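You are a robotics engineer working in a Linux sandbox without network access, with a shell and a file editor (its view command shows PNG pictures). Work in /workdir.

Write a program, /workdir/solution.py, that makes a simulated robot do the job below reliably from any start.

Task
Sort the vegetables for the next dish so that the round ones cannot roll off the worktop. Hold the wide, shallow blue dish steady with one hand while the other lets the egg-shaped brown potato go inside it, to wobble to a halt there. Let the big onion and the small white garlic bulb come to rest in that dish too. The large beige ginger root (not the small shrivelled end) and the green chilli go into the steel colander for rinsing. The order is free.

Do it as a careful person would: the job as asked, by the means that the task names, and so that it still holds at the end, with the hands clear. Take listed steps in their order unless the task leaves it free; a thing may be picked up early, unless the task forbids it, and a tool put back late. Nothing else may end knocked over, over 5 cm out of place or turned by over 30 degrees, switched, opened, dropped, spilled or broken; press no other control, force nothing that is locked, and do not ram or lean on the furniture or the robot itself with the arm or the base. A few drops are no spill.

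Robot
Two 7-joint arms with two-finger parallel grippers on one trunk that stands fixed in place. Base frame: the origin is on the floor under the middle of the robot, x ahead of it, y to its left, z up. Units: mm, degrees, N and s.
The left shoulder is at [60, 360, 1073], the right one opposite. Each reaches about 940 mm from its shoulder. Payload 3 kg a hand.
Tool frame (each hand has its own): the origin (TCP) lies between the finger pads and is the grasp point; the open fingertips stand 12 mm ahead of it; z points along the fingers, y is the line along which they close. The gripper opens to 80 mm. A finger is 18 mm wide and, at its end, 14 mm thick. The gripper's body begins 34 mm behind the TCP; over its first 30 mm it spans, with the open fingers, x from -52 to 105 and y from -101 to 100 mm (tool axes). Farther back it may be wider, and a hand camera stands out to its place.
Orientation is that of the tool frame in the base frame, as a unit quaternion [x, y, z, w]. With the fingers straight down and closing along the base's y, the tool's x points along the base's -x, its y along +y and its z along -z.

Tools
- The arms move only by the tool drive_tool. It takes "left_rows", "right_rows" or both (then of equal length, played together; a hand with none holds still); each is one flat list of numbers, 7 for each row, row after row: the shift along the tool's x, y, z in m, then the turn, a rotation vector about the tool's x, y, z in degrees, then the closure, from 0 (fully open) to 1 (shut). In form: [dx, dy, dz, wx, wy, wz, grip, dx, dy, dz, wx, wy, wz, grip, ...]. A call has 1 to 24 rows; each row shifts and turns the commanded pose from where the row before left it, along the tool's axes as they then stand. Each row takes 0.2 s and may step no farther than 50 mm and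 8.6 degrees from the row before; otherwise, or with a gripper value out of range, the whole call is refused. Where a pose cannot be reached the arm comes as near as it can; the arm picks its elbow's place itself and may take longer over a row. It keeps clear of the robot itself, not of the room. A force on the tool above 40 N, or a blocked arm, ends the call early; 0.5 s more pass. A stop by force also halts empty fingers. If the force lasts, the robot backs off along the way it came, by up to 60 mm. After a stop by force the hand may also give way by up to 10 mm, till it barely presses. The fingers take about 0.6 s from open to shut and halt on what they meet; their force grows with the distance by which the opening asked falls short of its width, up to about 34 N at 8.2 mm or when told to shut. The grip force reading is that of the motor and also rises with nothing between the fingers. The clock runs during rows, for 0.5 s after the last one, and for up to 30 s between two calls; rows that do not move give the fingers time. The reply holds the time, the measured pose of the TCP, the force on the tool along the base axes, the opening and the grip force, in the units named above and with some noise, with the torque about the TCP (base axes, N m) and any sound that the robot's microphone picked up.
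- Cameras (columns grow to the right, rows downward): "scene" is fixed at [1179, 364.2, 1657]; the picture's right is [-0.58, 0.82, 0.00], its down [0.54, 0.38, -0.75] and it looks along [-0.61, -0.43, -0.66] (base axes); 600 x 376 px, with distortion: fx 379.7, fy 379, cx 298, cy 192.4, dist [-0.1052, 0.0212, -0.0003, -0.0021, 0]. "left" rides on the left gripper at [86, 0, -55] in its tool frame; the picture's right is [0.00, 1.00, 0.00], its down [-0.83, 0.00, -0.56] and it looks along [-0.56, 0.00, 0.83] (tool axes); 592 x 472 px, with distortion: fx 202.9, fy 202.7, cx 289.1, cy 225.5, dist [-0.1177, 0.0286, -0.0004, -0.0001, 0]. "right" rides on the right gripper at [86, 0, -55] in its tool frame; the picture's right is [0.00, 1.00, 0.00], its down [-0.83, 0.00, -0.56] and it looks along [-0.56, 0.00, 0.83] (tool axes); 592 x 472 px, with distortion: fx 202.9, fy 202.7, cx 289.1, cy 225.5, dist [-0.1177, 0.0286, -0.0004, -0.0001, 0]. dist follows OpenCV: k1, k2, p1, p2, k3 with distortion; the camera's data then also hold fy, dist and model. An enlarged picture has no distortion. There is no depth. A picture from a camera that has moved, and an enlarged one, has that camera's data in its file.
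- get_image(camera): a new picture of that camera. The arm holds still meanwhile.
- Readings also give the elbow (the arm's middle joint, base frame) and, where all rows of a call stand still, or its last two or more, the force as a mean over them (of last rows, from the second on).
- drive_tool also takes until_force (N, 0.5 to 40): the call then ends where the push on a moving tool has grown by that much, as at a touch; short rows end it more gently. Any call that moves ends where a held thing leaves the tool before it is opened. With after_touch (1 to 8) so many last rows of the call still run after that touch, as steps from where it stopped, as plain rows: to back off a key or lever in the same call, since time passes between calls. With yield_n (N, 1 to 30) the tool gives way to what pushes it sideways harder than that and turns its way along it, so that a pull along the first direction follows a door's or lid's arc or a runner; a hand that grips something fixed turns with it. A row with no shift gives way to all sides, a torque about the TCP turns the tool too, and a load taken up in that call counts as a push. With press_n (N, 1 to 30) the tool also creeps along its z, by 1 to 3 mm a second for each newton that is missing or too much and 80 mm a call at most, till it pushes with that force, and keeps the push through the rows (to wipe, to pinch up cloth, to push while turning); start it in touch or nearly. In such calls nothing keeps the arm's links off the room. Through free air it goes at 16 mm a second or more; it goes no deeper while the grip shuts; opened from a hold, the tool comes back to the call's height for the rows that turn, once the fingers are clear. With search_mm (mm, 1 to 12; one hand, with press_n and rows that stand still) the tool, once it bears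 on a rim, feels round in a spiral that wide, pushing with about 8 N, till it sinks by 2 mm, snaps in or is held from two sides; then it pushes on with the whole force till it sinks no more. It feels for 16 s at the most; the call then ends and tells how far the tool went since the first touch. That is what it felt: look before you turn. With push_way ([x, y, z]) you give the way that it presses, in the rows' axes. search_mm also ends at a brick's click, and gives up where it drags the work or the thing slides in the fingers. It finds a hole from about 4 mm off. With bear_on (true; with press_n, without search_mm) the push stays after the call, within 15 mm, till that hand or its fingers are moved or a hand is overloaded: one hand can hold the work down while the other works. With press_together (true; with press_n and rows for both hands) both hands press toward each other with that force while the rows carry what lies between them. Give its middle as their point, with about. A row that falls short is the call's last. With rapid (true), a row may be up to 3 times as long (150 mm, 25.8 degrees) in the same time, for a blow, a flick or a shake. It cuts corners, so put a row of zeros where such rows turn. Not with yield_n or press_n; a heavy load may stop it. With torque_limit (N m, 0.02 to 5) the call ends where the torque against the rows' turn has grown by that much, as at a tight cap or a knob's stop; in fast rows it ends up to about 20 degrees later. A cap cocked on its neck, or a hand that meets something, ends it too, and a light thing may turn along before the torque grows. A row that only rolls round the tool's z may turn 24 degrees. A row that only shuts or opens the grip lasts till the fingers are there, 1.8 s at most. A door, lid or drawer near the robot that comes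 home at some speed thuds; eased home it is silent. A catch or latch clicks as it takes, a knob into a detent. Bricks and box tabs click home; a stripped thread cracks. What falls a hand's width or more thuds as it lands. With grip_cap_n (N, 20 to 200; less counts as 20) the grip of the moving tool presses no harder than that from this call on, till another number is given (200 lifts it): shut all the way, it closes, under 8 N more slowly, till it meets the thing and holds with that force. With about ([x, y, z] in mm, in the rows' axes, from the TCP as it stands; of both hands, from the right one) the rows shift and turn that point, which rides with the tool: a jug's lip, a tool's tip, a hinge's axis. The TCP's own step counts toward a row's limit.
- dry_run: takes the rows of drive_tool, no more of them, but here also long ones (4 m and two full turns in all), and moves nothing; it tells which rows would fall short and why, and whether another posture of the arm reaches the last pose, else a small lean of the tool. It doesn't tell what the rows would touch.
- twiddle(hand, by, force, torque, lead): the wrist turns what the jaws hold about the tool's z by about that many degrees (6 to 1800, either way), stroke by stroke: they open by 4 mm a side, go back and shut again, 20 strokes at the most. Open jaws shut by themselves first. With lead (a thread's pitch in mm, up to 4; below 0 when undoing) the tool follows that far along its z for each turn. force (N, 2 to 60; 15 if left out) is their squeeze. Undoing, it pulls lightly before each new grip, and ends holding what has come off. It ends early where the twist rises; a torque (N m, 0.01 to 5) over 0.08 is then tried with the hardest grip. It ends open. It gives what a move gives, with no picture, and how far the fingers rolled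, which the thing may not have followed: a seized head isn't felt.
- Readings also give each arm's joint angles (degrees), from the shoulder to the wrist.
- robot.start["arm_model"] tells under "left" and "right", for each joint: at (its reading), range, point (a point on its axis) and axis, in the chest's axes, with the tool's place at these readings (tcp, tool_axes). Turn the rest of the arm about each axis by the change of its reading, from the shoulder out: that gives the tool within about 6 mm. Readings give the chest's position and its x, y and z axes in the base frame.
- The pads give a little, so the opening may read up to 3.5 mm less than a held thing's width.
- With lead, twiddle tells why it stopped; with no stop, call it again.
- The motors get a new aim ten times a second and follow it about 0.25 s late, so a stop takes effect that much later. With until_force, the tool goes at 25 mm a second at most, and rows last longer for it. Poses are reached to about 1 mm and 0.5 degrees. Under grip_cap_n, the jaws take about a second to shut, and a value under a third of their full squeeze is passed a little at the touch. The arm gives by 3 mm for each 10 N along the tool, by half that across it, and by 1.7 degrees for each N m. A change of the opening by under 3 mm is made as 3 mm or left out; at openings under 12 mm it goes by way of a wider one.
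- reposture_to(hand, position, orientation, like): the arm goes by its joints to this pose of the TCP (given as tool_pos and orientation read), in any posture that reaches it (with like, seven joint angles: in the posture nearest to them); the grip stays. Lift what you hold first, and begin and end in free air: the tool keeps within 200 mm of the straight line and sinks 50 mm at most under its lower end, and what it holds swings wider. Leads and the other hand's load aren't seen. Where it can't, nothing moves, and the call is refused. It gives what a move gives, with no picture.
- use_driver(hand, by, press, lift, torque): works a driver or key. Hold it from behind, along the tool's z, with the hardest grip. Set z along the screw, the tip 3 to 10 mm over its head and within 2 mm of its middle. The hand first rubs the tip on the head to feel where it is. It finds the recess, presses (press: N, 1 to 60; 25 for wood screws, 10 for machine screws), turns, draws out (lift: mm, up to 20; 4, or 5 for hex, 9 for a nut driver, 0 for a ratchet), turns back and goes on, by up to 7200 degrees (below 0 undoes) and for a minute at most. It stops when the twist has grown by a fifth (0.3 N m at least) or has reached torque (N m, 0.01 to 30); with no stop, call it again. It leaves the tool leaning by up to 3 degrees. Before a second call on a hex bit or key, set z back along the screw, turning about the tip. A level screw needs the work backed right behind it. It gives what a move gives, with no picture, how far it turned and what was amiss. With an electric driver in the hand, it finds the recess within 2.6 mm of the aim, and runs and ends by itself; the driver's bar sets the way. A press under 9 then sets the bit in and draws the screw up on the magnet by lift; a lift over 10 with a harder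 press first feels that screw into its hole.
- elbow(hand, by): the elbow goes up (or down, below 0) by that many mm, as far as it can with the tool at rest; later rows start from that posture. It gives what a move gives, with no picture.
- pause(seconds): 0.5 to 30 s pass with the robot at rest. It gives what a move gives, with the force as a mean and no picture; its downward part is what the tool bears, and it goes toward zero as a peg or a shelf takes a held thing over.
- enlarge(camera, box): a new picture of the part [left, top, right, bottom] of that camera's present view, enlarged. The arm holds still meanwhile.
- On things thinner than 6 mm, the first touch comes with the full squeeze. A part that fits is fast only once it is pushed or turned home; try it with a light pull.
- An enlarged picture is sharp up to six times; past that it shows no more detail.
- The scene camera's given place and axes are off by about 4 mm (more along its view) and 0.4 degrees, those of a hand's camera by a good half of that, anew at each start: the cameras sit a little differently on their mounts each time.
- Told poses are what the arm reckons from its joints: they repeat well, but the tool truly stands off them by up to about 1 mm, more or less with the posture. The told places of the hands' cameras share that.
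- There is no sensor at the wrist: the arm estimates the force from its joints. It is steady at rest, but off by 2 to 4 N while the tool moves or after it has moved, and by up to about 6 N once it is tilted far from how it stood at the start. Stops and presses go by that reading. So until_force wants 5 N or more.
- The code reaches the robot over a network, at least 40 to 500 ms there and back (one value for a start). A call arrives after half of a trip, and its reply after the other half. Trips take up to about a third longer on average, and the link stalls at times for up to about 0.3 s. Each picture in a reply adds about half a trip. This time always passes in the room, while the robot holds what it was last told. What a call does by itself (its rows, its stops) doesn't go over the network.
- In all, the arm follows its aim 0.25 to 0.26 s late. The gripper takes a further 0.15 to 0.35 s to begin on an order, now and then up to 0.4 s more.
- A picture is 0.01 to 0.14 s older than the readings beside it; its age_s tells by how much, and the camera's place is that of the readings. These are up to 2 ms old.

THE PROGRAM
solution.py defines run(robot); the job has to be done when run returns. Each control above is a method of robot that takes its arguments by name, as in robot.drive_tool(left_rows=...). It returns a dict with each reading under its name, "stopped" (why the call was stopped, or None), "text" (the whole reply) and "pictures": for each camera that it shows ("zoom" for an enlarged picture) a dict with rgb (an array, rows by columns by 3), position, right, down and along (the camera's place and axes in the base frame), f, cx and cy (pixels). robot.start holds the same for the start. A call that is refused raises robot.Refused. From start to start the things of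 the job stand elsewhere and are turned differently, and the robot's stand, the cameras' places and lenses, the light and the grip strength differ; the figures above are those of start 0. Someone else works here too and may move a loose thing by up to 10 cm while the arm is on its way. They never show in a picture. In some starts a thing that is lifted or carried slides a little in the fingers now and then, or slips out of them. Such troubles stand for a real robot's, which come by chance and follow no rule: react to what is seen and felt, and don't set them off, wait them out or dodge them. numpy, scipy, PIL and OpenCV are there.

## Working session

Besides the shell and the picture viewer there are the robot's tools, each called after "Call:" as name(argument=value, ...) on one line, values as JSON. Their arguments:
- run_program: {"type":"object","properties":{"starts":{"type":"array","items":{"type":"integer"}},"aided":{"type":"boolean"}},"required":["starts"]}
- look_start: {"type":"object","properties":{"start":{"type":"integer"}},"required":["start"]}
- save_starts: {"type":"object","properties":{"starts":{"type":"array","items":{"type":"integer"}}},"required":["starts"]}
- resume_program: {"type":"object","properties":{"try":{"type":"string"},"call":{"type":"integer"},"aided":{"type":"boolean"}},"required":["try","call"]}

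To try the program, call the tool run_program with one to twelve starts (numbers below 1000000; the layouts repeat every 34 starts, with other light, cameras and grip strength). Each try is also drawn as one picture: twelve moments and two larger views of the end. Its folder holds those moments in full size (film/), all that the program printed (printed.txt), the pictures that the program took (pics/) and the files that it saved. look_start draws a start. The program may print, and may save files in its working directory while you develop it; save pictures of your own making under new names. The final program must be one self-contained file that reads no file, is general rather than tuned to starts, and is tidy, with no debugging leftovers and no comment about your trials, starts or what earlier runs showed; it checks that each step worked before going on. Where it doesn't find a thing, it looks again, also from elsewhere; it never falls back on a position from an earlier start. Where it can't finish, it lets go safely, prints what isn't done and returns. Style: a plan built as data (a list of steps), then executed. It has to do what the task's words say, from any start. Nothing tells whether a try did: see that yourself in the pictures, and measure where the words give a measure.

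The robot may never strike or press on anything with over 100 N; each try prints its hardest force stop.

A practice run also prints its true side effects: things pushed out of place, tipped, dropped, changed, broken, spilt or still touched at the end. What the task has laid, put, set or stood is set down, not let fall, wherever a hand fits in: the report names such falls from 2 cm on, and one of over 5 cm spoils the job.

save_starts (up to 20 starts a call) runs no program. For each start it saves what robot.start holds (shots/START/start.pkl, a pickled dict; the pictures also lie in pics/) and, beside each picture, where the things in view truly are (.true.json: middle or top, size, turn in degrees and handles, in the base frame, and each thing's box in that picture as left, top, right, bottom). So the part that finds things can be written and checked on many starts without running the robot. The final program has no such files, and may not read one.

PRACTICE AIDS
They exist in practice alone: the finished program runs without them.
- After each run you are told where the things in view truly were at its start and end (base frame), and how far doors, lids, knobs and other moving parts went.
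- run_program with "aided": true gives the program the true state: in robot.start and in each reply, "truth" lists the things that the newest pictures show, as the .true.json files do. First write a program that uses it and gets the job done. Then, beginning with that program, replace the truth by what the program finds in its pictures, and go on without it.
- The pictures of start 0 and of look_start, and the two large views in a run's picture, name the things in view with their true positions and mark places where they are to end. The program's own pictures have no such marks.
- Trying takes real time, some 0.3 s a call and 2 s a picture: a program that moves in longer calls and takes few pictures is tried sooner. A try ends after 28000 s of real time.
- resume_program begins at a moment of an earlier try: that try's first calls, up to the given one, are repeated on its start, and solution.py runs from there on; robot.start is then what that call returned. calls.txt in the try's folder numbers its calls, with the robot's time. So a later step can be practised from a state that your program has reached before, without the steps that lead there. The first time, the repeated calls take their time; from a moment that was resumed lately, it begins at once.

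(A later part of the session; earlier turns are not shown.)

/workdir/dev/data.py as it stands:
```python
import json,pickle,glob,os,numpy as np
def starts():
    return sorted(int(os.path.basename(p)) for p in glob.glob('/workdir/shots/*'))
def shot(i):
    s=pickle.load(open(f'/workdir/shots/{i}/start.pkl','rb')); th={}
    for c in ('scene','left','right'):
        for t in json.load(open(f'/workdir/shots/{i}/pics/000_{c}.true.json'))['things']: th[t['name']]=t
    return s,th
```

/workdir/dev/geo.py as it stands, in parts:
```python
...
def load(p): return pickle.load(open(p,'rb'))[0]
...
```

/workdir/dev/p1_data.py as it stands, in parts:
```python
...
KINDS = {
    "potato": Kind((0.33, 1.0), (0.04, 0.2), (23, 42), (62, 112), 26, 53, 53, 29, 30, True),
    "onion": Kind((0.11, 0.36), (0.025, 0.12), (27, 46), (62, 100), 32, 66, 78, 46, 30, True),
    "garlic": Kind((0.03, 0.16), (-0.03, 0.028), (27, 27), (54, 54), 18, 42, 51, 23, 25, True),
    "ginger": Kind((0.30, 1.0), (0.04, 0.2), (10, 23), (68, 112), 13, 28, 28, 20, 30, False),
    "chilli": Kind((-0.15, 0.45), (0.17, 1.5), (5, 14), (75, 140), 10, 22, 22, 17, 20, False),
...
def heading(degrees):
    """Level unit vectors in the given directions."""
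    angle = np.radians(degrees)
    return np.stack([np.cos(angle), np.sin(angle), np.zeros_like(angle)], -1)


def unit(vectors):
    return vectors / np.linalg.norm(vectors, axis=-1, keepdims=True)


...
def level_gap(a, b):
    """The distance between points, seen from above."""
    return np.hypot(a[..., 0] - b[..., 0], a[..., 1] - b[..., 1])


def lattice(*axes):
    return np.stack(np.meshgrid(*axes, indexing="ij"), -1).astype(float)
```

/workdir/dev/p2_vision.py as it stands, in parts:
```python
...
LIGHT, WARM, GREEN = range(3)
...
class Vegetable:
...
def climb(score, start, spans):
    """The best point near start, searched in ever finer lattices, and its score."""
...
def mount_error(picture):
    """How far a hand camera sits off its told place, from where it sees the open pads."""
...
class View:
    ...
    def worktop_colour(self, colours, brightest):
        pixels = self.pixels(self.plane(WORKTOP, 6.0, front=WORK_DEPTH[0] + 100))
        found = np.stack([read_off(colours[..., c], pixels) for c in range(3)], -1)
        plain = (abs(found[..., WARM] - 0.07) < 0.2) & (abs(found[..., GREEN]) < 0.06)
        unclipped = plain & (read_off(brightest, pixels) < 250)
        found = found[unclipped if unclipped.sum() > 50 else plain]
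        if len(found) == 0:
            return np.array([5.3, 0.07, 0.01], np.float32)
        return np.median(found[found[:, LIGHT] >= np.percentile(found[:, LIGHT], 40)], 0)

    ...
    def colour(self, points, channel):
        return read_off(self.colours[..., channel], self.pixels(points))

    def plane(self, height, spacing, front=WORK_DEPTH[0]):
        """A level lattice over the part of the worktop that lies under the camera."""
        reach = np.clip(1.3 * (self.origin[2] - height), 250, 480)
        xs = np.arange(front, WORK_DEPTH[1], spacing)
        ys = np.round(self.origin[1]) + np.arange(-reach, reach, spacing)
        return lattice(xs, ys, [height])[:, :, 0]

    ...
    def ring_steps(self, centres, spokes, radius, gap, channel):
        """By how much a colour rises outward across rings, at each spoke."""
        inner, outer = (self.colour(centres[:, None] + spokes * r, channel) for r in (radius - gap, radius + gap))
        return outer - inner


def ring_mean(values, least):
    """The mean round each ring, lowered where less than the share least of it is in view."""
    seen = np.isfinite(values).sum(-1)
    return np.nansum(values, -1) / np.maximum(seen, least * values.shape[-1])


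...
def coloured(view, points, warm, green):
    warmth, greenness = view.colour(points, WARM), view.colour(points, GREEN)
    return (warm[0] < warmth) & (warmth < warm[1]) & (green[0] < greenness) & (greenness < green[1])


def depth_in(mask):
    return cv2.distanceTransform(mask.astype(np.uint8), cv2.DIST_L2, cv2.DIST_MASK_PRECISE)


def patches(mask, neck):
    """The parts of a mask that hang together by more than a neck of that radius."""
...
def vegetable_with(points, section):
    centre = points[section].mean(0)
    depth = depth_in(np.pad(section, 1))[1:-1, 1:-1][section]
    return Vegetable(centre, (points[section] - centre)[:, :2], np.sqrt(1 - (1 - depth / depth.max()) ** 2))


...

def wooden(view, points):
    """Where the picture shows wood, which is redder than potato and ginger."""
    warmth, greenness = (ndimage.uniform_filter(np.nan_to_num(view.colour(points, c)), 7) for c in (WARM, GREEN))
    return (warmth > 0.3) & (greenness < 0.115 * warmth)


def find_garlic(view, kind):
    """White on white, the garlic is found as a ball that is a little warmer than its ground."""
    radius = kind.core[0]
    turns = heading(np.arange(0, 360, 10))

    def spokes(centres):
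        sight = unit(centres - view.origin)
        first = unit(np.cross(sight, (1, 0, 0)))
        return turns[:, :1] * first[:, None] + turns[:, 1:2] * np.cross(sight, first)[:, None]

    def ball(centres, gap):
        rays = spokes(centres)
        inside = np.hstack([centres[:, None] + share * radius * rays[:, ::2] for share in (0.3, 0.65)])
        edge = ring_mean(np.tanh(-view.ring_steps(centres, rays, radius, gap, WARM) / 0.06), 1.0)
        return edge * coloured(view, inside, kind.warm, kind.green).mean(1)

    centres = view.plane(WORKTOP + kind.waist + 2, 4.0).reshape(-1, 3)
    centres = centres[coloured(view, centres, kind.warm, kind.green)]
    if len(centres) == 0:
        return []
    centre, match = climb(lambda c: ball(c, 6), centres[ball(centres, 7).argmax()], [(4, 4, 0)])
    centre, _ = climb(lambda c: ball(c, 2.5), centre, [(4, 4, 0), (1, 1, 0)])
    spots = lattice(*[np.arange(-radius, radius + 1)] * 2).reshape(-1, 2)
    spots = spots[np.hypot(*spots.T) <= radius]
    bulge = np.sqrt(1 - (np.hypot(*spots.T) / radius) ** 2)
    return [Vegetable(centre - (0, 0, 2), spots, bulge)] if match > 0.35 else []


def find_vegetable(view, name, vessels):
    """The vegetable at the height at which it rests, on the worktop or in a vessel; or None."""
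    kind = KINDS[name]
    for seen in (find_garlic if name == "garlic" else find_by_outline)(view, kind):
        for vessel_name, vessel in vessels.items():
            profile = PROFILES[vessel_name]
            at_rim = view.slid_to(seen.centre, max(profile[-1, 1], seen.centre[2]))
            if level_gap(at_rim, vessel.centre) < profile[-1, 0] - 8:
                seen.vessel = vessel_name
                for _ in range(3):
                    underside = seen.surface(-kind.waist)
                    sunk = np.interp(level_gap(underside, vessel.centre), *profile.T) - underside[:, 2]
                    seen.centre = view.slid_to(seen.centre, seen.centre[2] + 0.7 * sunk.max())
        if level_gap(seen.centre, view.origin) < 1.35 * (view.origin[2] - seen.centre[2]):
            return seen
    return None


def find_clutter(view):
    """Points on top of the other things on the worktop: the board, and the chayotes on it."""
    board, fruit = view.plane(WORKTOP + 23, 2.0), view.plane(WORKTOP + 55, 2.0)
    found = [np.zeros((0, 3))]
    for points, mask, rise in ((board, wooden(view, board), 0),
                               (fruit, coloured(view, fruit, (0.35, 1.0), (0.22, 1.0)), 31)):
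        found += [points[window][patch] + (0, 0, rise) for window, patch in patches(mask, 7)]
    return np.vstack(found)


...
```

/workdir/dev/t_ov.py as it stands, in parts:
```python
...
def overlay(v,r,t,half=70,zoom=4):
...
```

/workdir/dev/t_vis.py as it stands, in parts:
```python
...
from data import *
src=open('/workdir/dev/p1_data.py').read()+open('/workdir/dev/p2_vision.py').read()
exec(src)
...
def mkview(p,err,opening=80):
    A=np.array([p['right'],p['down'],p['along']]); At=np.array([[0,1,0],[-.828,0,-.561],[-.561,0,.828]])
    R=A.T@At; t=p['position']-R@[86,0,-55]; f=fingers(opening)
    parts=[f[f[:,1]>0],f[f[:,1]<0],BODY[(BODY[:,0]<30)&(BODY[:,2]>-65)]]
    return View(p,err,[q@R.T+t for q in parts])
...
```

View /workdir/view/o.png

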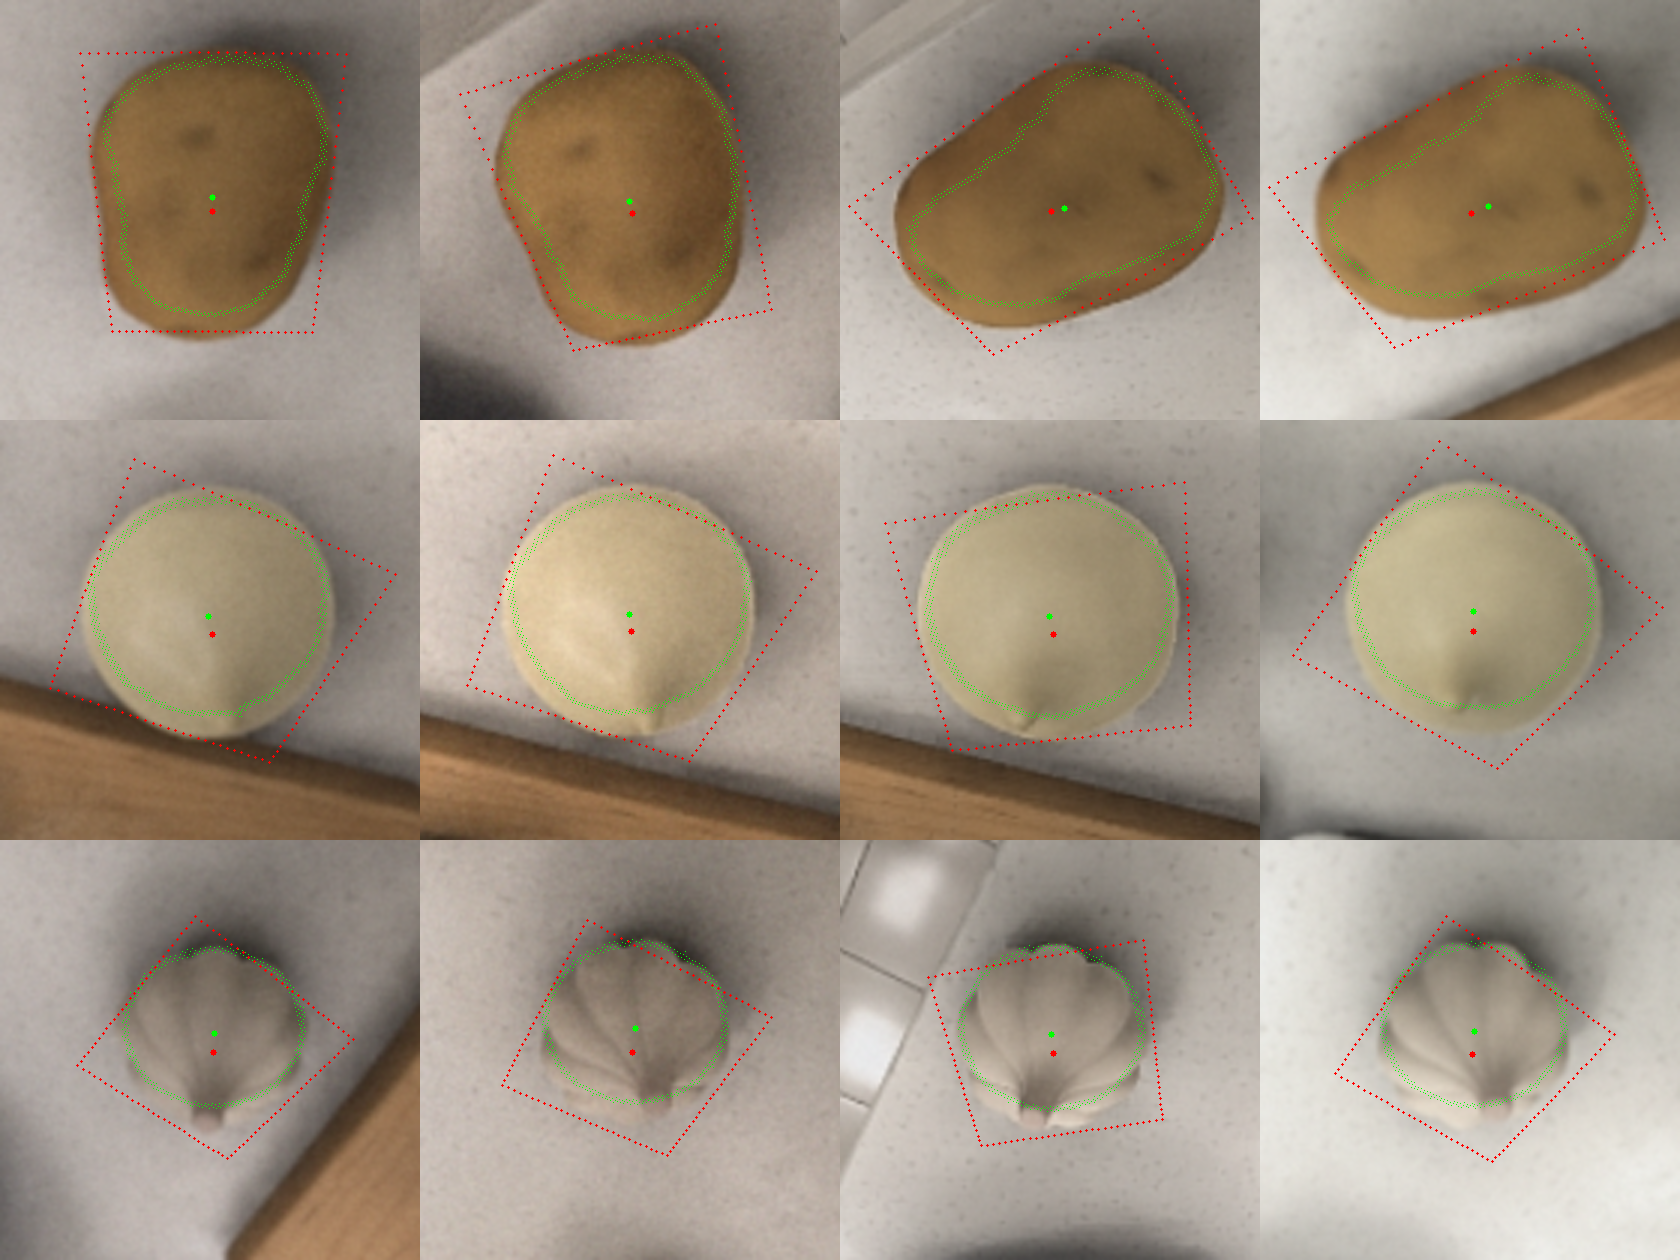

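```bash
cd /workdir && cat > dev/t_col.py <<'EOF'
import sys; sys.path.insert(0,'/workdir/dev')
from t_vis import *
from PIL import Image
import matplotlib; matplotlib.use('Agg')
EOF
python3 -c "import matplotlib" ; cat > dev/t_col.py <<'EOF'
import sys; sys.path.insert(0,'/workdir/dev')
from t_vis import *
from PIL import Image
def heat(a,lo,hi): return cv2.applyColorMap(np.clip((np.nan_to_num(a,nan=lo)-lo)/(hi-lo)*255,0,255).astype(np.uint8),cv2.COLORMAP_TURBO)[...,::-1]
rows=[]
for s,n,c in ((104,'pot','left'),(117,'pot','left'),(37,'oni','left'),(51,'gin','right')):
    s0,th0=shot(s); err=mount_error(s0['pictures'][c])
    p,r=pickle.load(open(f'/workdir/runs/008_start{s}/d_{n}.pkl','rb'))
    v=mkview(p,err); C=v.colours
    rows.append(np.hstack([p['rgb'],heat(C[...,1],0,1.2),heat(C[...,2]/np.maximum(C[...,1],.2),0,0.3)])[60:380])
Image.fromarray(np.vstack(rows)).save('/workdir/view/o.png')
EOF
python3 dev/t_col.py
```

```text
Traceback (most recent call last):
  File "<string>", line 1, in <module>
    import matplotlib
ModuleNotFoundError: No module named 'matplotlib'
```

View /workdir/view/o.png

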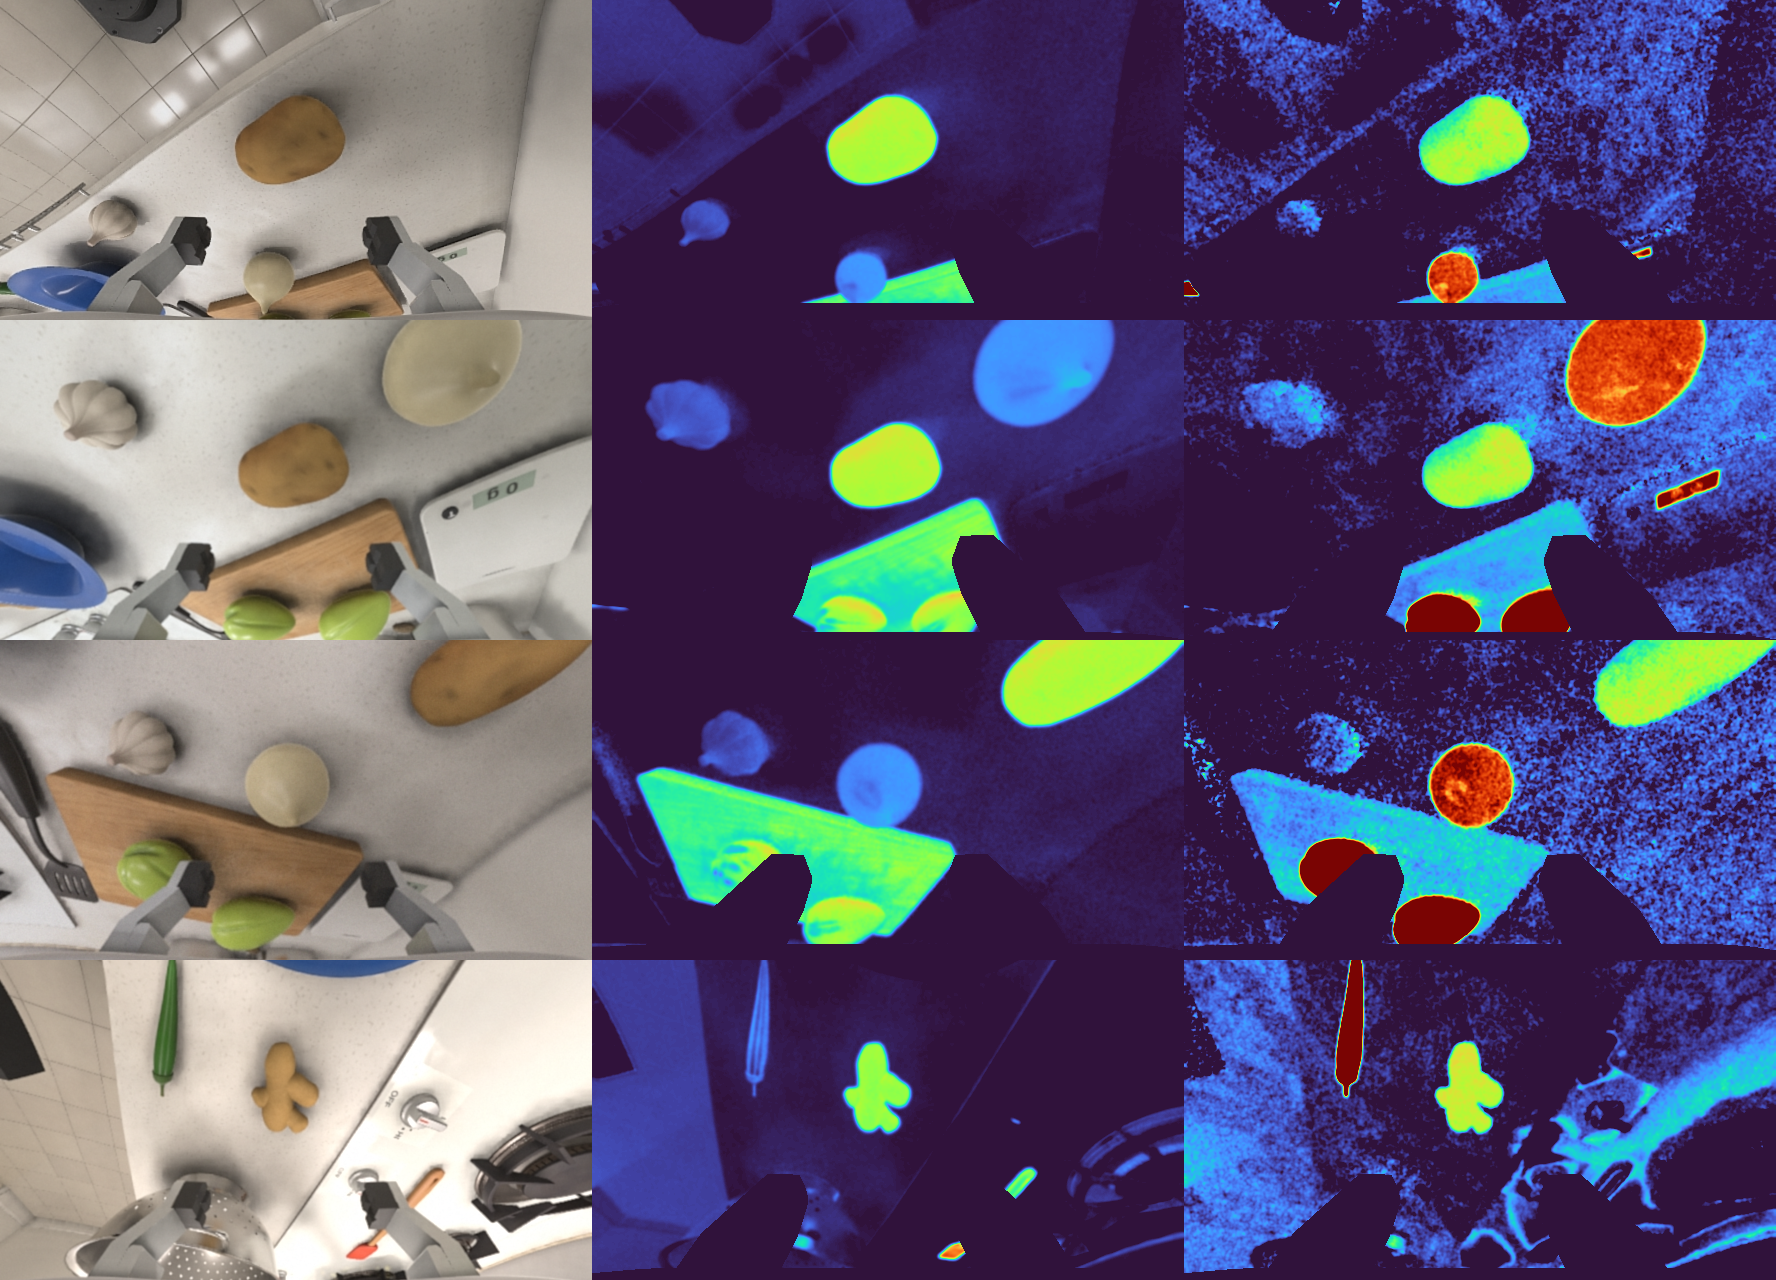

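```bash
cd /workdir && python3 - <<'EOF'
s=open('dev/p2_vision.py').read()
a=s.index('def wooden'); b=s.index('def find_garlic')
s=s[:a]+'''def broad_parts(mask, radius):
    """What is left of a mask without its parts that are thinner than twice the radius."""
    return mask & (depth_in(depth_in(mask) <= radius) <= 1.4 * radius + 2)


def wooden(view, points):
    """Where the picture shows the board, whose wood is redder than potato and ginger."""
    warmth, greenness = (ndimage.uniform_filter(np.nan_to_num(view.colour(points, c)), 7) for c in (WARM, GREEN))
    spacing = points[1, 0, 0] - points[0, 0, 0]
    return broad_parts((warmth > 0.3) & (greenness < 0.11 * warmth), 11 / spacing)


'''+s[b:]
s=s.replace('''    found = [np.zeros((0, 3))]
    for points, mask, rise in ((board, wooden(view, board), 0),
                               (fruit, coloured(view, fruit, (0.35, 1.0), (0.22, 1.0)), 31)):
        found += [points[window][patch] + (0, 0, rise) for window, patch in patches(mask, 7)]
    return np.vstack(found)
''','''    chayotes = broad_parts(coloured(view, fruit, (0.35, 1.0), (0.22, 1.0)), 7)
    return np.vstack([board[wooden(view, board)], fruit[chayotes] + (0, 0, 31)])
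''')
s=s.replace("    return [Vegetable(centre - (0, 0, 2), spots, bulge)] if match","    DBG.append((match,centre))\n    return [Vegetable(centre - (0, 0, 2), spots, bulge)] if match")
open('dev/p2_vision.py','w').write(s)
EOF
cat > dev/t_gar.py <<'EOF'
import sys; sys.path.insert(0,'/workdir/dev')
import t_vis; from t_vis import *
t_vis.DBG=DBG=[]
def views():
    for s in (37,51,85,104,119,105,69,117):
        s0,th0=shot(s); err={c:mount_error(s0['pictures'][c]) for c in ('left','right')}
        for n,c in (('left','left'),('right','right'),('pot','left'),('oni','left'),('gar','left'),('col','right'),('gin','right'),('chi','right'),('ser','right')):
            p,r=pickle.load(open(f'/workdir/runs/008_start{s}/d_{n}.pkl','rb')); yield f'{s} {n}',mkview(p,err[c]),th0
    for s in starts():
        s0,th0=shot(s)
        for c in ('left','right'): yield f'{s} start {c}',mkview(s0['pictures'][c],np.zeros(3)),th0
if __name__=='__main__':
    T=[];F=[]
    for tag,v,th in views():
        DBG.clear(); find_garlic(v,KINDS['garlic'])
        if not DBG: continue
        m,c=DBG[0]; t=np.array(th['garlic bulb']['centre']); e=level_gap(c,t)
        sl=level_gap(t,v.origin)/(v.origin[2]-920)
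        vis=np.isfinite(v.colour(t+30*heading(np.arange(0,360,30)),0)).all() and sl<1.35
        if e<10: T.append((round(m,2),tag,round(sl,2)))
        else: F.append((round(m,2),tag,c.round(),'VISIBLE' if vis else ''))
    print(len(T),sorted(T)[:25]); 
    for f in sorted(F,key=lambda f:-f[0])[:30]: print(f)
    print([f for f in F if f[3]])
EOF
python3 dev/t_gar.py
```

```text
144 [(np.float64(0.42), '105 start right', np.float64(1.31)), (np.float64(0.43), '5 start left', np.float64(0.77)), (np.float64(0.45), '18 start left', np.float64(0.97)), (np.float64(0.51), '103 start left', np.float64(0.6)), (np.float64(0.58), '39 start left', np.float64(0.98)), (np.float64(0.59), '38 start left', np.float64(1.07)), (np.float64(0.6), '45 start right', np.float64(1.09)), (np.float64(0.61), '19 start left', np.float64(0.45)), (np.float64(0.61), '79 start left', np.float64(0.84)), (np.float64(0.67), '52 start left', np.float64(0.8)), (np.float64(0.68), '72 start left', np.float64(0.95)), (np.float64(0.68), '76 start right', np.float64(1.11)), (np.float64(0.69), '50 start left', np.float64(0.69)), (np.float64(0.7), '3 start right', np.float64(1.02)), (np.float64(0.71), '43 start left', np.float64(0.67)), (np.float64(0.71), '76 start left', np.float64(0.9)), (np.float64(0.72), '37 start right', np.float64(1.08)), (np.float64(0.73), '13 start right', np.float64(1.37)), (np.float64(0.73), '72 start right', np.float64(1.55)), (np.float64(0.74), '105 start left', np.float64(0.83)), (np.float64(0.74), '106 start right', np.float64(1.27)), (np.float64(0.75), '103 start right', np.float64(1.11)), (np.float64(0.75), '77 start right', np.float64(1.11)), (np.float64(0.76), '102 start right', np.float64(0.95)), (np.float64(0.76), '106 start left', np.float64(1.16))]
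(np.float64(0.84), '10 start right', array([691.,  56., 920.]), 'VISIBLE')
(np.float64(0.84), '14 start right', array([576., 199., 920.]), 'VISIBLE')
(np.float64(0.82), '1 start right', array([690., 139., 920.]), 'VISIBLE')
(np.float64(0.81), '108 start right', array([595.,  55., 920.]), 'VISIBLE')
(np.float64(0.8), '9 start right', array([719., 154., 920.]), 'VISIBLE')
(np.float64(0.8), '49 start right', array([640., 247., 920.]), 'VISIBLE')
(np.float64(0.79), '6 start right', array([596.,  54., 920.]), 'VISIBLE')
(np.float64(0.78), '118 start right', array([650., 227., 920.]), 'VISIBLE')
(np.float64(0.76), '42 start right', array([790., 162., 920.]), 'VISIBLE')
(np.float64(0.75), '35 start right', array([682., 141., 920.]), 'VISIBLE')
(np.float64(0.57), '37 chi', array([ 482., -202.,  920.]), '')
(np.float64(0.56), '105 chi', array([ 482., -202.,  920.]), '')
(np.float64(0.56), '110 start right', array([781., 160., 920.]), '')
(np.float64(0.51), '104 chi', array([ 450., -180.,  920.]), '')
(np.float64(0.51), '69 chi', array([ 533., -258.,  920.]), '')
(np.float64(0.51), '117 chi', array([ 445., -193.,  920.]), '')
(np.float64(0.5), '114 start left', array([586., 130., 920.]), 'VISIBLE')
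(np.float64(0.49), '45 start left', array([ 769., -204.,  920.]), 'VISIBLE')
(np.float64(0.48), '71 start right', array([742., 126., 920.]), 'VISIBLE')
(np.float64(0.46), '37 ser', array([721., 106., 920.]), '')
(np.float64(0.43), '105 pot', array([480., 293., 920.]), '')
(np.float64(0.42), '37 pot', array([479., 292., 920.]), '')
(np.float64(0.42), '85 chi', array([ 480., -309.,  920.]), '')
(np.float64(0.42), '86 start left', array([784., 307., 920.]), 'VISIBLE')
(np.float64(0.41), '5 start right', array([498., -25., 920.]), '')
(np.float64(0.41), '73 start right', array([501., -43., 920.]), '')
(np.float64(0.41), '107 start right', array([498., -32., 920.]), '')
(np.float64(0.4), '51 chi', array([ 477., -307.,  920.]), '')
(np.float64(0.39), '104 right', array([ 530., -265.,  920.]), '')
(np.float64(0.39), '119 ser', array([837., -34., 920.]), '')
[(np.float64(0.82), '1 start right', array([690., 139., 920.]), 'VISIBLE'), (np.float64(0.79), '6 start right', array([596.,  54., 920.]), 'VISIBLE'), (np.float64(0.8), '9 start right', array([719., 154., 920.]), 'VISIBLE'), (np.float64(0.84), '10 start right', array([691.,  56., 920.]), 'VISIBLE'), (np.float64(0.84), '14 start right', array([576., 199., 920.]), 'VISIBLE'), (np.float64(0.75), '35 start right', array([682., 141., 920.]), 'VISIBLE'), (np.float64(0.76), '42 start right', array([790., 162., 920.]), 'VISIBLE'), (np.float64(0.49), '45 start left', array([ 769., -204.,  920.]), 'VISIBLE'), (np.float64(0.8), '49 start right', array([640., 247., 920.]), 'VISIBLE'), (np.float64(0.31), '50 start right', array([ 472., -532.,  920.]), 'VISIBLE'), (np.float64(0.36), '69 start right', array([ 522., -821.,  920.]), 'VISIBLE'), (np.float64(0.48), '71 start right', array([742., 126., 920.]), 'VISIBLE'), (np.float64(0.22), '75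 start right', array([ 573., -674.,  920.]), 'VISIBLE'), (np.float64(0.37), '82 start right', array([ 475., -693.,  920.]), 'VISIBLE'), (np.float64(0.42), '86 start left', array([784., 307., 920.]), 'VISIBLE'), (np.float64(0.81), '108 start right', array([595.,  55., 920.]), 'VISIBLE'), (np.float64(0.33), '113 start right', array([ 601., -591.,  920.]), 'VISIBLE'), (np.float64(0.5), '114 start left', array([586., 130., 920.]), 'VISIBLE'), (np.float64(0.28), '115 start right', array([ 561., -588.,  920.]), 'VISIBLE'), (np.float64(0.78), '118 start right', array([650., 227., 920.]), 'VISIBLE')]
```

```bash
cd /workdir && cat > dev/t_g2.py <<'EOF'
import sys; sys.path.insert(0,'/workdir/dev')
from t_gar import *
from t_ov import overlay
from PIL import Image
ims=[]
for s,c in ((5,'left'),(18,'left'),(103,'left'),(39,'left'),(38,'left'),(19,'left'),(114,'left'),(86,'left'),(45,'left'),(10,'right'),(14,'right'),(1,'right')):
    s0,th=shot(s); v=mkview(s0['pictures'][c],mount_error(s0['pictures'][c])); DBG.clear()
    r=find_garlic(v,KINDS['garlic']); print(s,DBG,th['garlic bulb']['centre'])
    ims.append(overlay(v,r[0] if r else None,th['garlic bulb'],half=40,zoom=4))
Image.fromarray(np.vstack([np.hstack(ims[i:i+4]) for i in range(0,12,4)])).save('/workdir/view/o.png')
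EOF
python3 dev/t_g2.py
```

```text
5 [(np.float64(0.4328065536640308), array([786.5, 312. , 920. ]))] [792.0, 310.0, 926.0]
18 [(np.float64(0.44058312310112846), array([780.5, 310.2, 920. ]))] [793.0, 312.0, 926.0]
103 [(np.float64(0.5206660635677385), array([684., 154., 920.]))] [688.0, 150.0, 926.0]
39 [(np.float64(0.5644434293111166), array([785.8, 310. , 920. ]))] [792.0, 310.0, 926.0]
38 [(np.float64(0.5970573057363062), array([815. , 185.2, 920. ]))] [823.0, 186.0, 926.0]
19 [(np.float64(0.6112334993150499), array([594.8, 148. , 920. ]))] [599.0, 141.0, 926.0]
114 [(np.float64(0.5005477917047194), array([590., 131., 920.]))] [593.0, 110.0, 926.0]
86 [(np.float64(0.41505474514431423), array([783.2, 307.8, 920. ]))] [793.0, 312.0, 926.0]
45 [(np.float64(0.4884481430053711), array([ 769.5, -205.5,  920. ]))] [805.0, 145.0, 926.0]
10 [(np.float64(0.8417158656650119), array([692. ,  62.8, 920. ]))] [695.0, 71.0, 926.0]
14 [(np.float64(0.8446049160427518), array([575. , 201.8, 920. ]))] [576.0, 213.0, 926.0]
1 [(np.float64(0.82143767674764), array([687.8, 141.5, 920. ]))] [688.0, 150.0, 926.0]
```

View /workdir/view/o.png

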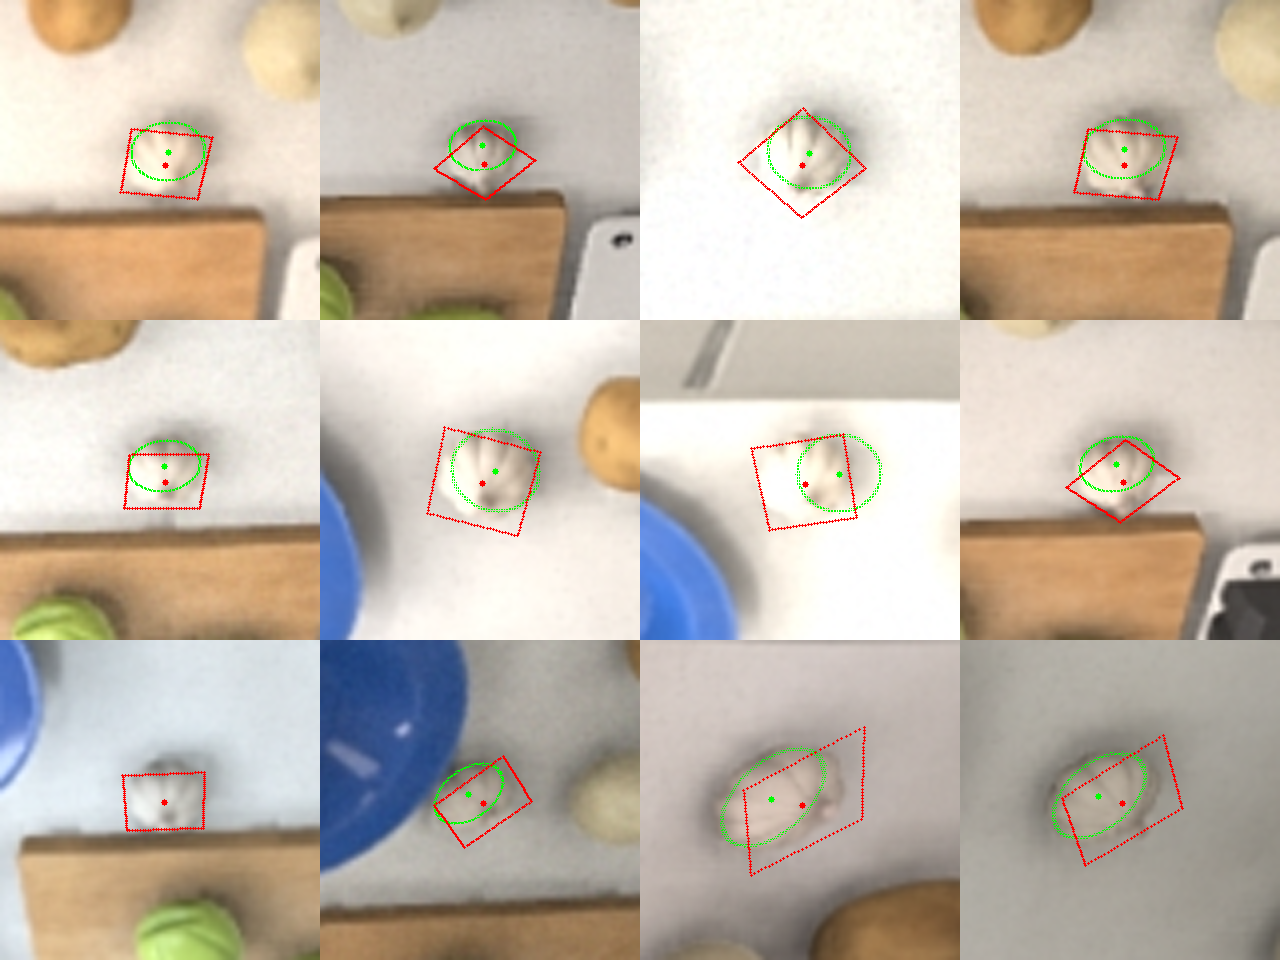

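```bash
cd /workdir && cat > dev/t_g2.py <<'EOF'
import sys; sys.path.insert(0,'/workdir/dev')
from t_gar import *
from t_ov import overlay
from PIL import Image
ims=[]; want=['37 chi','104 chi','69 chi','105 pot','85 chi','104 right','119 ser','45 start left']
for tag,v,th in views():
    if tag in want:
        DBG.clear(); r=find_garlic(v,KINDS['garlic']); t=dict(th['garlic bulb']); t['centre']=DBG[0][1]; print(tag,DBG)
        ims.append(overlay(v,r[0] if r else None,t,half=80,zoom=2))
Image.fromarray(np.vstack([np.hstack(ims[i:i+4]) for i in range(0,8,4)])).save('/workdir/view/o.png')
EOF
python3 dev/t_g2.py; ls runs/002_start14 runs/003_start16 runs/004_start0; grep -c enlarge runs/00[234]*/calls.txt
```

```text
37 chi [(np.float64(0.5685414208306206), array([ 482.5, -202. ,  920. ]))]
85 chi [(np.float64(0.4233364190584347), array([ 479.5, -308.8,  920. ]))]
104 right [(np.float64(0.39471618334452313), array([ 530.5, -265.1,  920. ]))]
104 chi [(np.float64(0.5149617724948459), array([ 450.2, -180.5,  920. ]))]
119 ser [(np.float64(0.3867510100941599), array([837. , -33.8, 920. ]))]
105 pot [(np.float64(0.4339436954922146), array([480., 293., 920.]))]
69 chi [(np.float64(0.5119543075561523), array([ 533. , -257.8,  920. ]))]
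45 start left [(np.float64(0.48935185538397896), array([ 768.8, -203.5,  920. ]))]
runs/002_start14:
calls.txt
col_top.pkl
col_top.png
dish_top.pkl
dish_top.png
film
film.png
gin_top.pkl
gin_top.png
gin_zoom.pkl
gin_zoom.png
hand_back.pkl
hand_back.png
hand_front.pkl
hand_front.png
hand_side.pkl
hand_side.png
l_top.pkl
l_top.png
pics
printed.txt
scene2.pkl
scene2.png
solution.py

runs/003_start16:
calls.txt
film
film.png
pics
printed.txt
s_col.pkl
s_col.png
s_dish.pkl
s_dish.png
s_gar.pkl
s_gar.png
s_gin.pkl
s_gin.png
s_oni.pkl
s_oni.png
s_pot.pkl
s_pot.png
solution.py
t_col.pkl
t_col.png
t_dish.pkl
t_dish.png
t_gin.pkl
t_gin.png

runs/004_start0:
after0.pkl
after0.png
after1.pkl
after1.png
after2.pkl
after2.png
after3.pkl
after3.png
calls.txt
col0.pkl
col0.png
col90.pkl
col90.png
film
film.png
hold0.pkl
hold0.png
hold1.pkl
hold1.png
hold2.pkl
hold2.png
hold3.pkl
hold3.png
holdh0.pkl
holdh0.png
holdh1.pkl
holdh1.png
holdh2.pkl
holdh2.png
holdh3.pkl
holdh3.png
pics
printed.txt
solution.py
runs/002_start14/calls.txt:4
runs/003_start16/calls.txt:9
runs/004_start0/calls.txt:10
```

View /workdir/view/o.png

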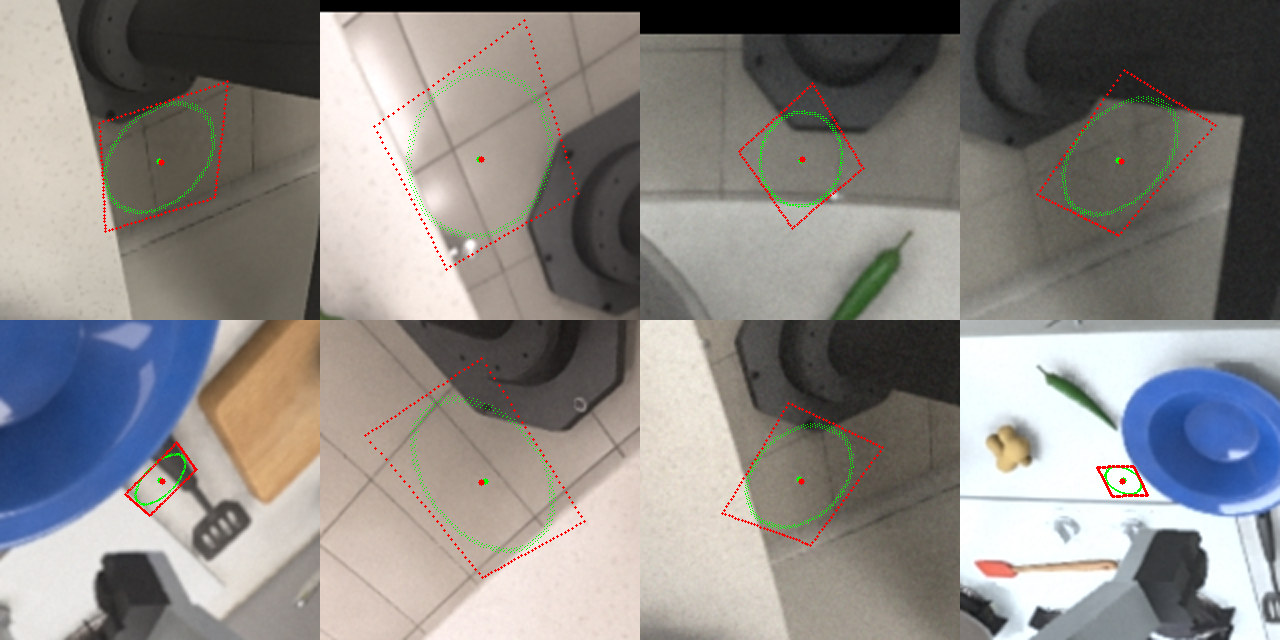

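```bash
cd /workdir && python3 - <<'EOF'
s=open('dev/p2_vision.py').read()
a=s.index('def find_garlic'); b=s.index('def find_vegetable')
s=s[:a]+'''def find_garlic(view, kind):
    """White on white, the garlic is found as a squat ball that is a little warmer than its ground."""
    radius, turns = kind.core[0], heading(np.arange(0, 360, 10))

    def spokes(centres):
        sight = unit(centres - view.origin)
        first = unit(np.cross(sight, (1, 0, 0)))
        ball = turns[:, :1] * first[:, None] + turns[:, 1:2] * np.cross(sight, first)[:, None]
        return ball * (1, 1, FLAT)

    def outline(centres, gap):
        rays = spokes(centres)
        inside = np.hstack([centres[:, None] + share * radius * rays[:, ::2] for share in (0.3, 0.65)])
        edge = ring_mean(np.tanh(-view.ring_steps(centres, rays, radius, gap, WARM) / 0.06), 1.0)
        return edge * coloured(view, inside, kind.warm, kind.green).mean(1)

    def lone_bulb(centres):
        around = centres[:, None] + 1.6 * radius * spokes(centres)
        return outline(centres, 6) * (1 - coloured(view, around, (0.04, kind.warm[1]), kind.green).mean(1))

    centres = view.plane(WORKTOP + kind.waist, 4.0).reshape(-1, 3)
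    centres = centres[coloured(view, centres, kind.warm, kind.green)]
    if len(centres) == 0:
        return []
    centre, match = climb(lone_bulb, centres[lone_bulb(centres).argmax()], [(4, 4, 0)])
    centre, _ = climb(lambda c: outline(c, 2.5), centre, [(4, 4, 0), (1, 1, 0)])
    DBG.append((match,centre))
    points = centre + lattice(*[np.arange(-radius, radius + 1)] * 2, [0])[:, :, 0]
    return [vegetable_with(points, level_gap(points, centre) <= radius)] if match > 0.35 else []


'''+s[b:]
s=s.replace("plain = (abs(found[..., WARM] - 0.07) < 0.2) & (abs(found[..., GREEN]) < 0.06)","plain = (abs(found[..., WARM]) < 0.3) & (abs(found[..., GREEN]) < 0.08)")
open('dev/p2_vision.py','w').write(s)
EOF
cat > dev/t_g3.py <<'EOF'
import sys; sys.path.insert(0,'/workdir/dev')
from t_gar import *
import dataclasses
V=[]
for tag,v,th in views():
    t=np.array(th['garlic bulb']['centre']); sl=level_gap(t,v.origin)/(v.origin[2]-920)
    if np.isfinite(v.colour(t+34*heading(np.arange(0,360,30)),0)).all() and sl<1.2 and 'start' not in tag: V.append((tag,v,t,sl))
print(len(V))
for w,flat,rad in ((18,1,27),(15,1,27),(15,.7,27),(13,.7,27),(15,.7,26),(15,.7,28)):
    t_vis.FLAT=flat; k=dataclasses.replace(KINDS['garlic'],waist=w,core=(rad,rad)); R=[]
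    for tag,v,t,sl in V:
        DBG.clear(); find_garlic(v,k); m,c=DBG[0]; u=unit((t-v.origin)*(1,1,0)); e=c-t
        R.append((m,sl,e[:2]@u[:2],np.cross(u,e)[2]))
    R=np.array(R); np.set_printoptions(precision=2)
    print(w,flat,rad,'match',R[:,0].min(),R[:,0].mean(),'radial',[ (R[m,2].mean().round(1),R[m,2].std().round(1)) for m in (R[:,1]<.7,R[:,1]>=.7)],'tang',R[:,3].std().round(1))
EOF
python3 dev/t_g3.py
```

```text
22
18 1 27 match 0.8312965499030219 0.9033415811230437 radial [(np.float64(-0.9), np.float64(1.1)), (np.float64(-2.5), np.float64(1.0))] tang 1.0
15 1 27 match 0.8280675676133897 0.9025427078959916 radial [(np.float64(0.3), np.float64(0.9)), (np.float64(0.3), np.float64(1.0))] tang 0.9
15 0.7 27 match 0.8206049071417915 0.8897850160245543 radial [(np.float64(0.5), np.float64(0.8)), (np.float64(0.6), np.float64(1.0))] tang 0.9
13 0.7 27 match 0.8165199491712782 0.8868518773420356 radial [(np.float64(1.3), np.float64(0.8)), (np.float64(2.0), np.float64(1.4))] tang 0.9
15 0.7 26 match 0.8036475711398654 0.8776579404920842 radial [(np.float64(-0.1), np.float64(1.1)), (np.float64(-1.5), np.float64(2.1))] tang 1.1
15 0.7 28 match 0.8296351962619357 0.8923934596422413 radial [(np.float64(0.7), np.float64(0.8)), (np.float64(0.8), np.float64(0.9))] tang 0.9
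```

```bash
cd /workdir && python3 - <<'EOF'
s=open('dev/p2_vision.py').read()
s=s.replace('''        ball = turns[:, :1] * first[:, None] + turns[:, 1:2] * np.cross(sight, first)[:, None]
        return ball * (1, 1, FLAT)
''','''        return turns[:, :1] * first[:, None] + turns[:, 1:2] * np.cross(sight, first)[:, None]
''').replace("as a squat ball","as a ball")
open('dev/p2_vision.py','w').write(s)
s=open('dev/p1_data.py').read()
s=s.replace("(27, 27), (54, 54), 18, 42","(27, 27), (54, 54), 15, 42")
open('dev/p1_data.py','w').write(s)
EOF
sed -i "s/T.append((round(m,2),tag,round(sl,2)))/T.append((float(round(m,2)),tag,float(round(sl,2))))/; s/sorted(T)\[:25\]/sorted(T)[:14]/; s/\[:30\]: print/[:14]: print/; s/F.append((round(m,2)/F.append((float(round(m,2))/" dev/t_gar.py; python3 dev/t_gar.py
```

```text
156 [(0.27, '37 start right', 1.08), (0.32, '79 start right', 1.37), (0.35, '3 start right', 1.02), (0.37, '45 start left', 1.03), (0.38, '53 start right', 1.23), (0.39, '87 start right', 0.93), (0.41, '5 start left', 0.77), (0.42, '105 start right', 1.31), (0.42, '86 start left', 1.0), (0.44, '18 start left', 0.97), (0.48, '44 start right', 1.42), (0.48, '71 start right', 1.12), (0.52, '103 start left', 0.6), (0.53, '110 start right', 1.48)]
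(0.5, '114 start left', array([588., 130., 915.]), 'VISIBLE')
(0.38, '105 ser', array([730., 116., 915.]), '')
(0.36, '105 chi', array([ 479., -200.,  915.]), '')
(0.36, '69 chi', array([ 530., -372.,  915.]), '')
(0.35, '105 pot', array([478., 290., 915.]), '')
(0.35, '5 start right', array([536.,  67., 915.]), '')
(0.35, '11 start right', array([774., 117., 915.]), '')
(0.35, '39 start right', array([ 526., -106.,  915.]), '')
(0.34, '10 start right', array([693.,  58., 915.]), 'VISIBLE')
(0.32, '104 chi', array([ 447., -178.,  915.]), '')
(0.32, '15 start right', array([593., 126., 915.]), '')
(0.32, '113 start right', array([794., 141., 915.]), 'VISIBLE')
(0.31, '37 pot', array([482., 294., 915.]), '')
(0.31, '37 chi', array([ 460., -201.,  915.]), '')
[(0.34, '10 start right', array([693.,  58., 915.]), 'VISIBLE'), (0.23, '50 start right', array([716.,  90., 915.]), 'VISIBLE'), (0.26, '69 start right', array([838., -23., 915.]), 'VISIBLE'), (0.17, '75 start right', array([ 544., -492.,  915.]), 'VISIBLE'), (0.19, '82 start right', array([547.,  67., 915.]), 'VISIBLE'), (0.32, '113 start right', array([794., 141., 915.]), 'VISIBLE'), (0.5, '114 start left', array([588., 130., 915.]), 'VISIBLE'), (0.26, '115 start right', array([ 564., -592.,  915.]), 'VISIBLE'), (0.29, '118 start right', array([612.,  94., 915.]), 'VISIBLE'), (0.23, '121 start right', array([805., -34., 915.]), 'VISIBLE')]
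```

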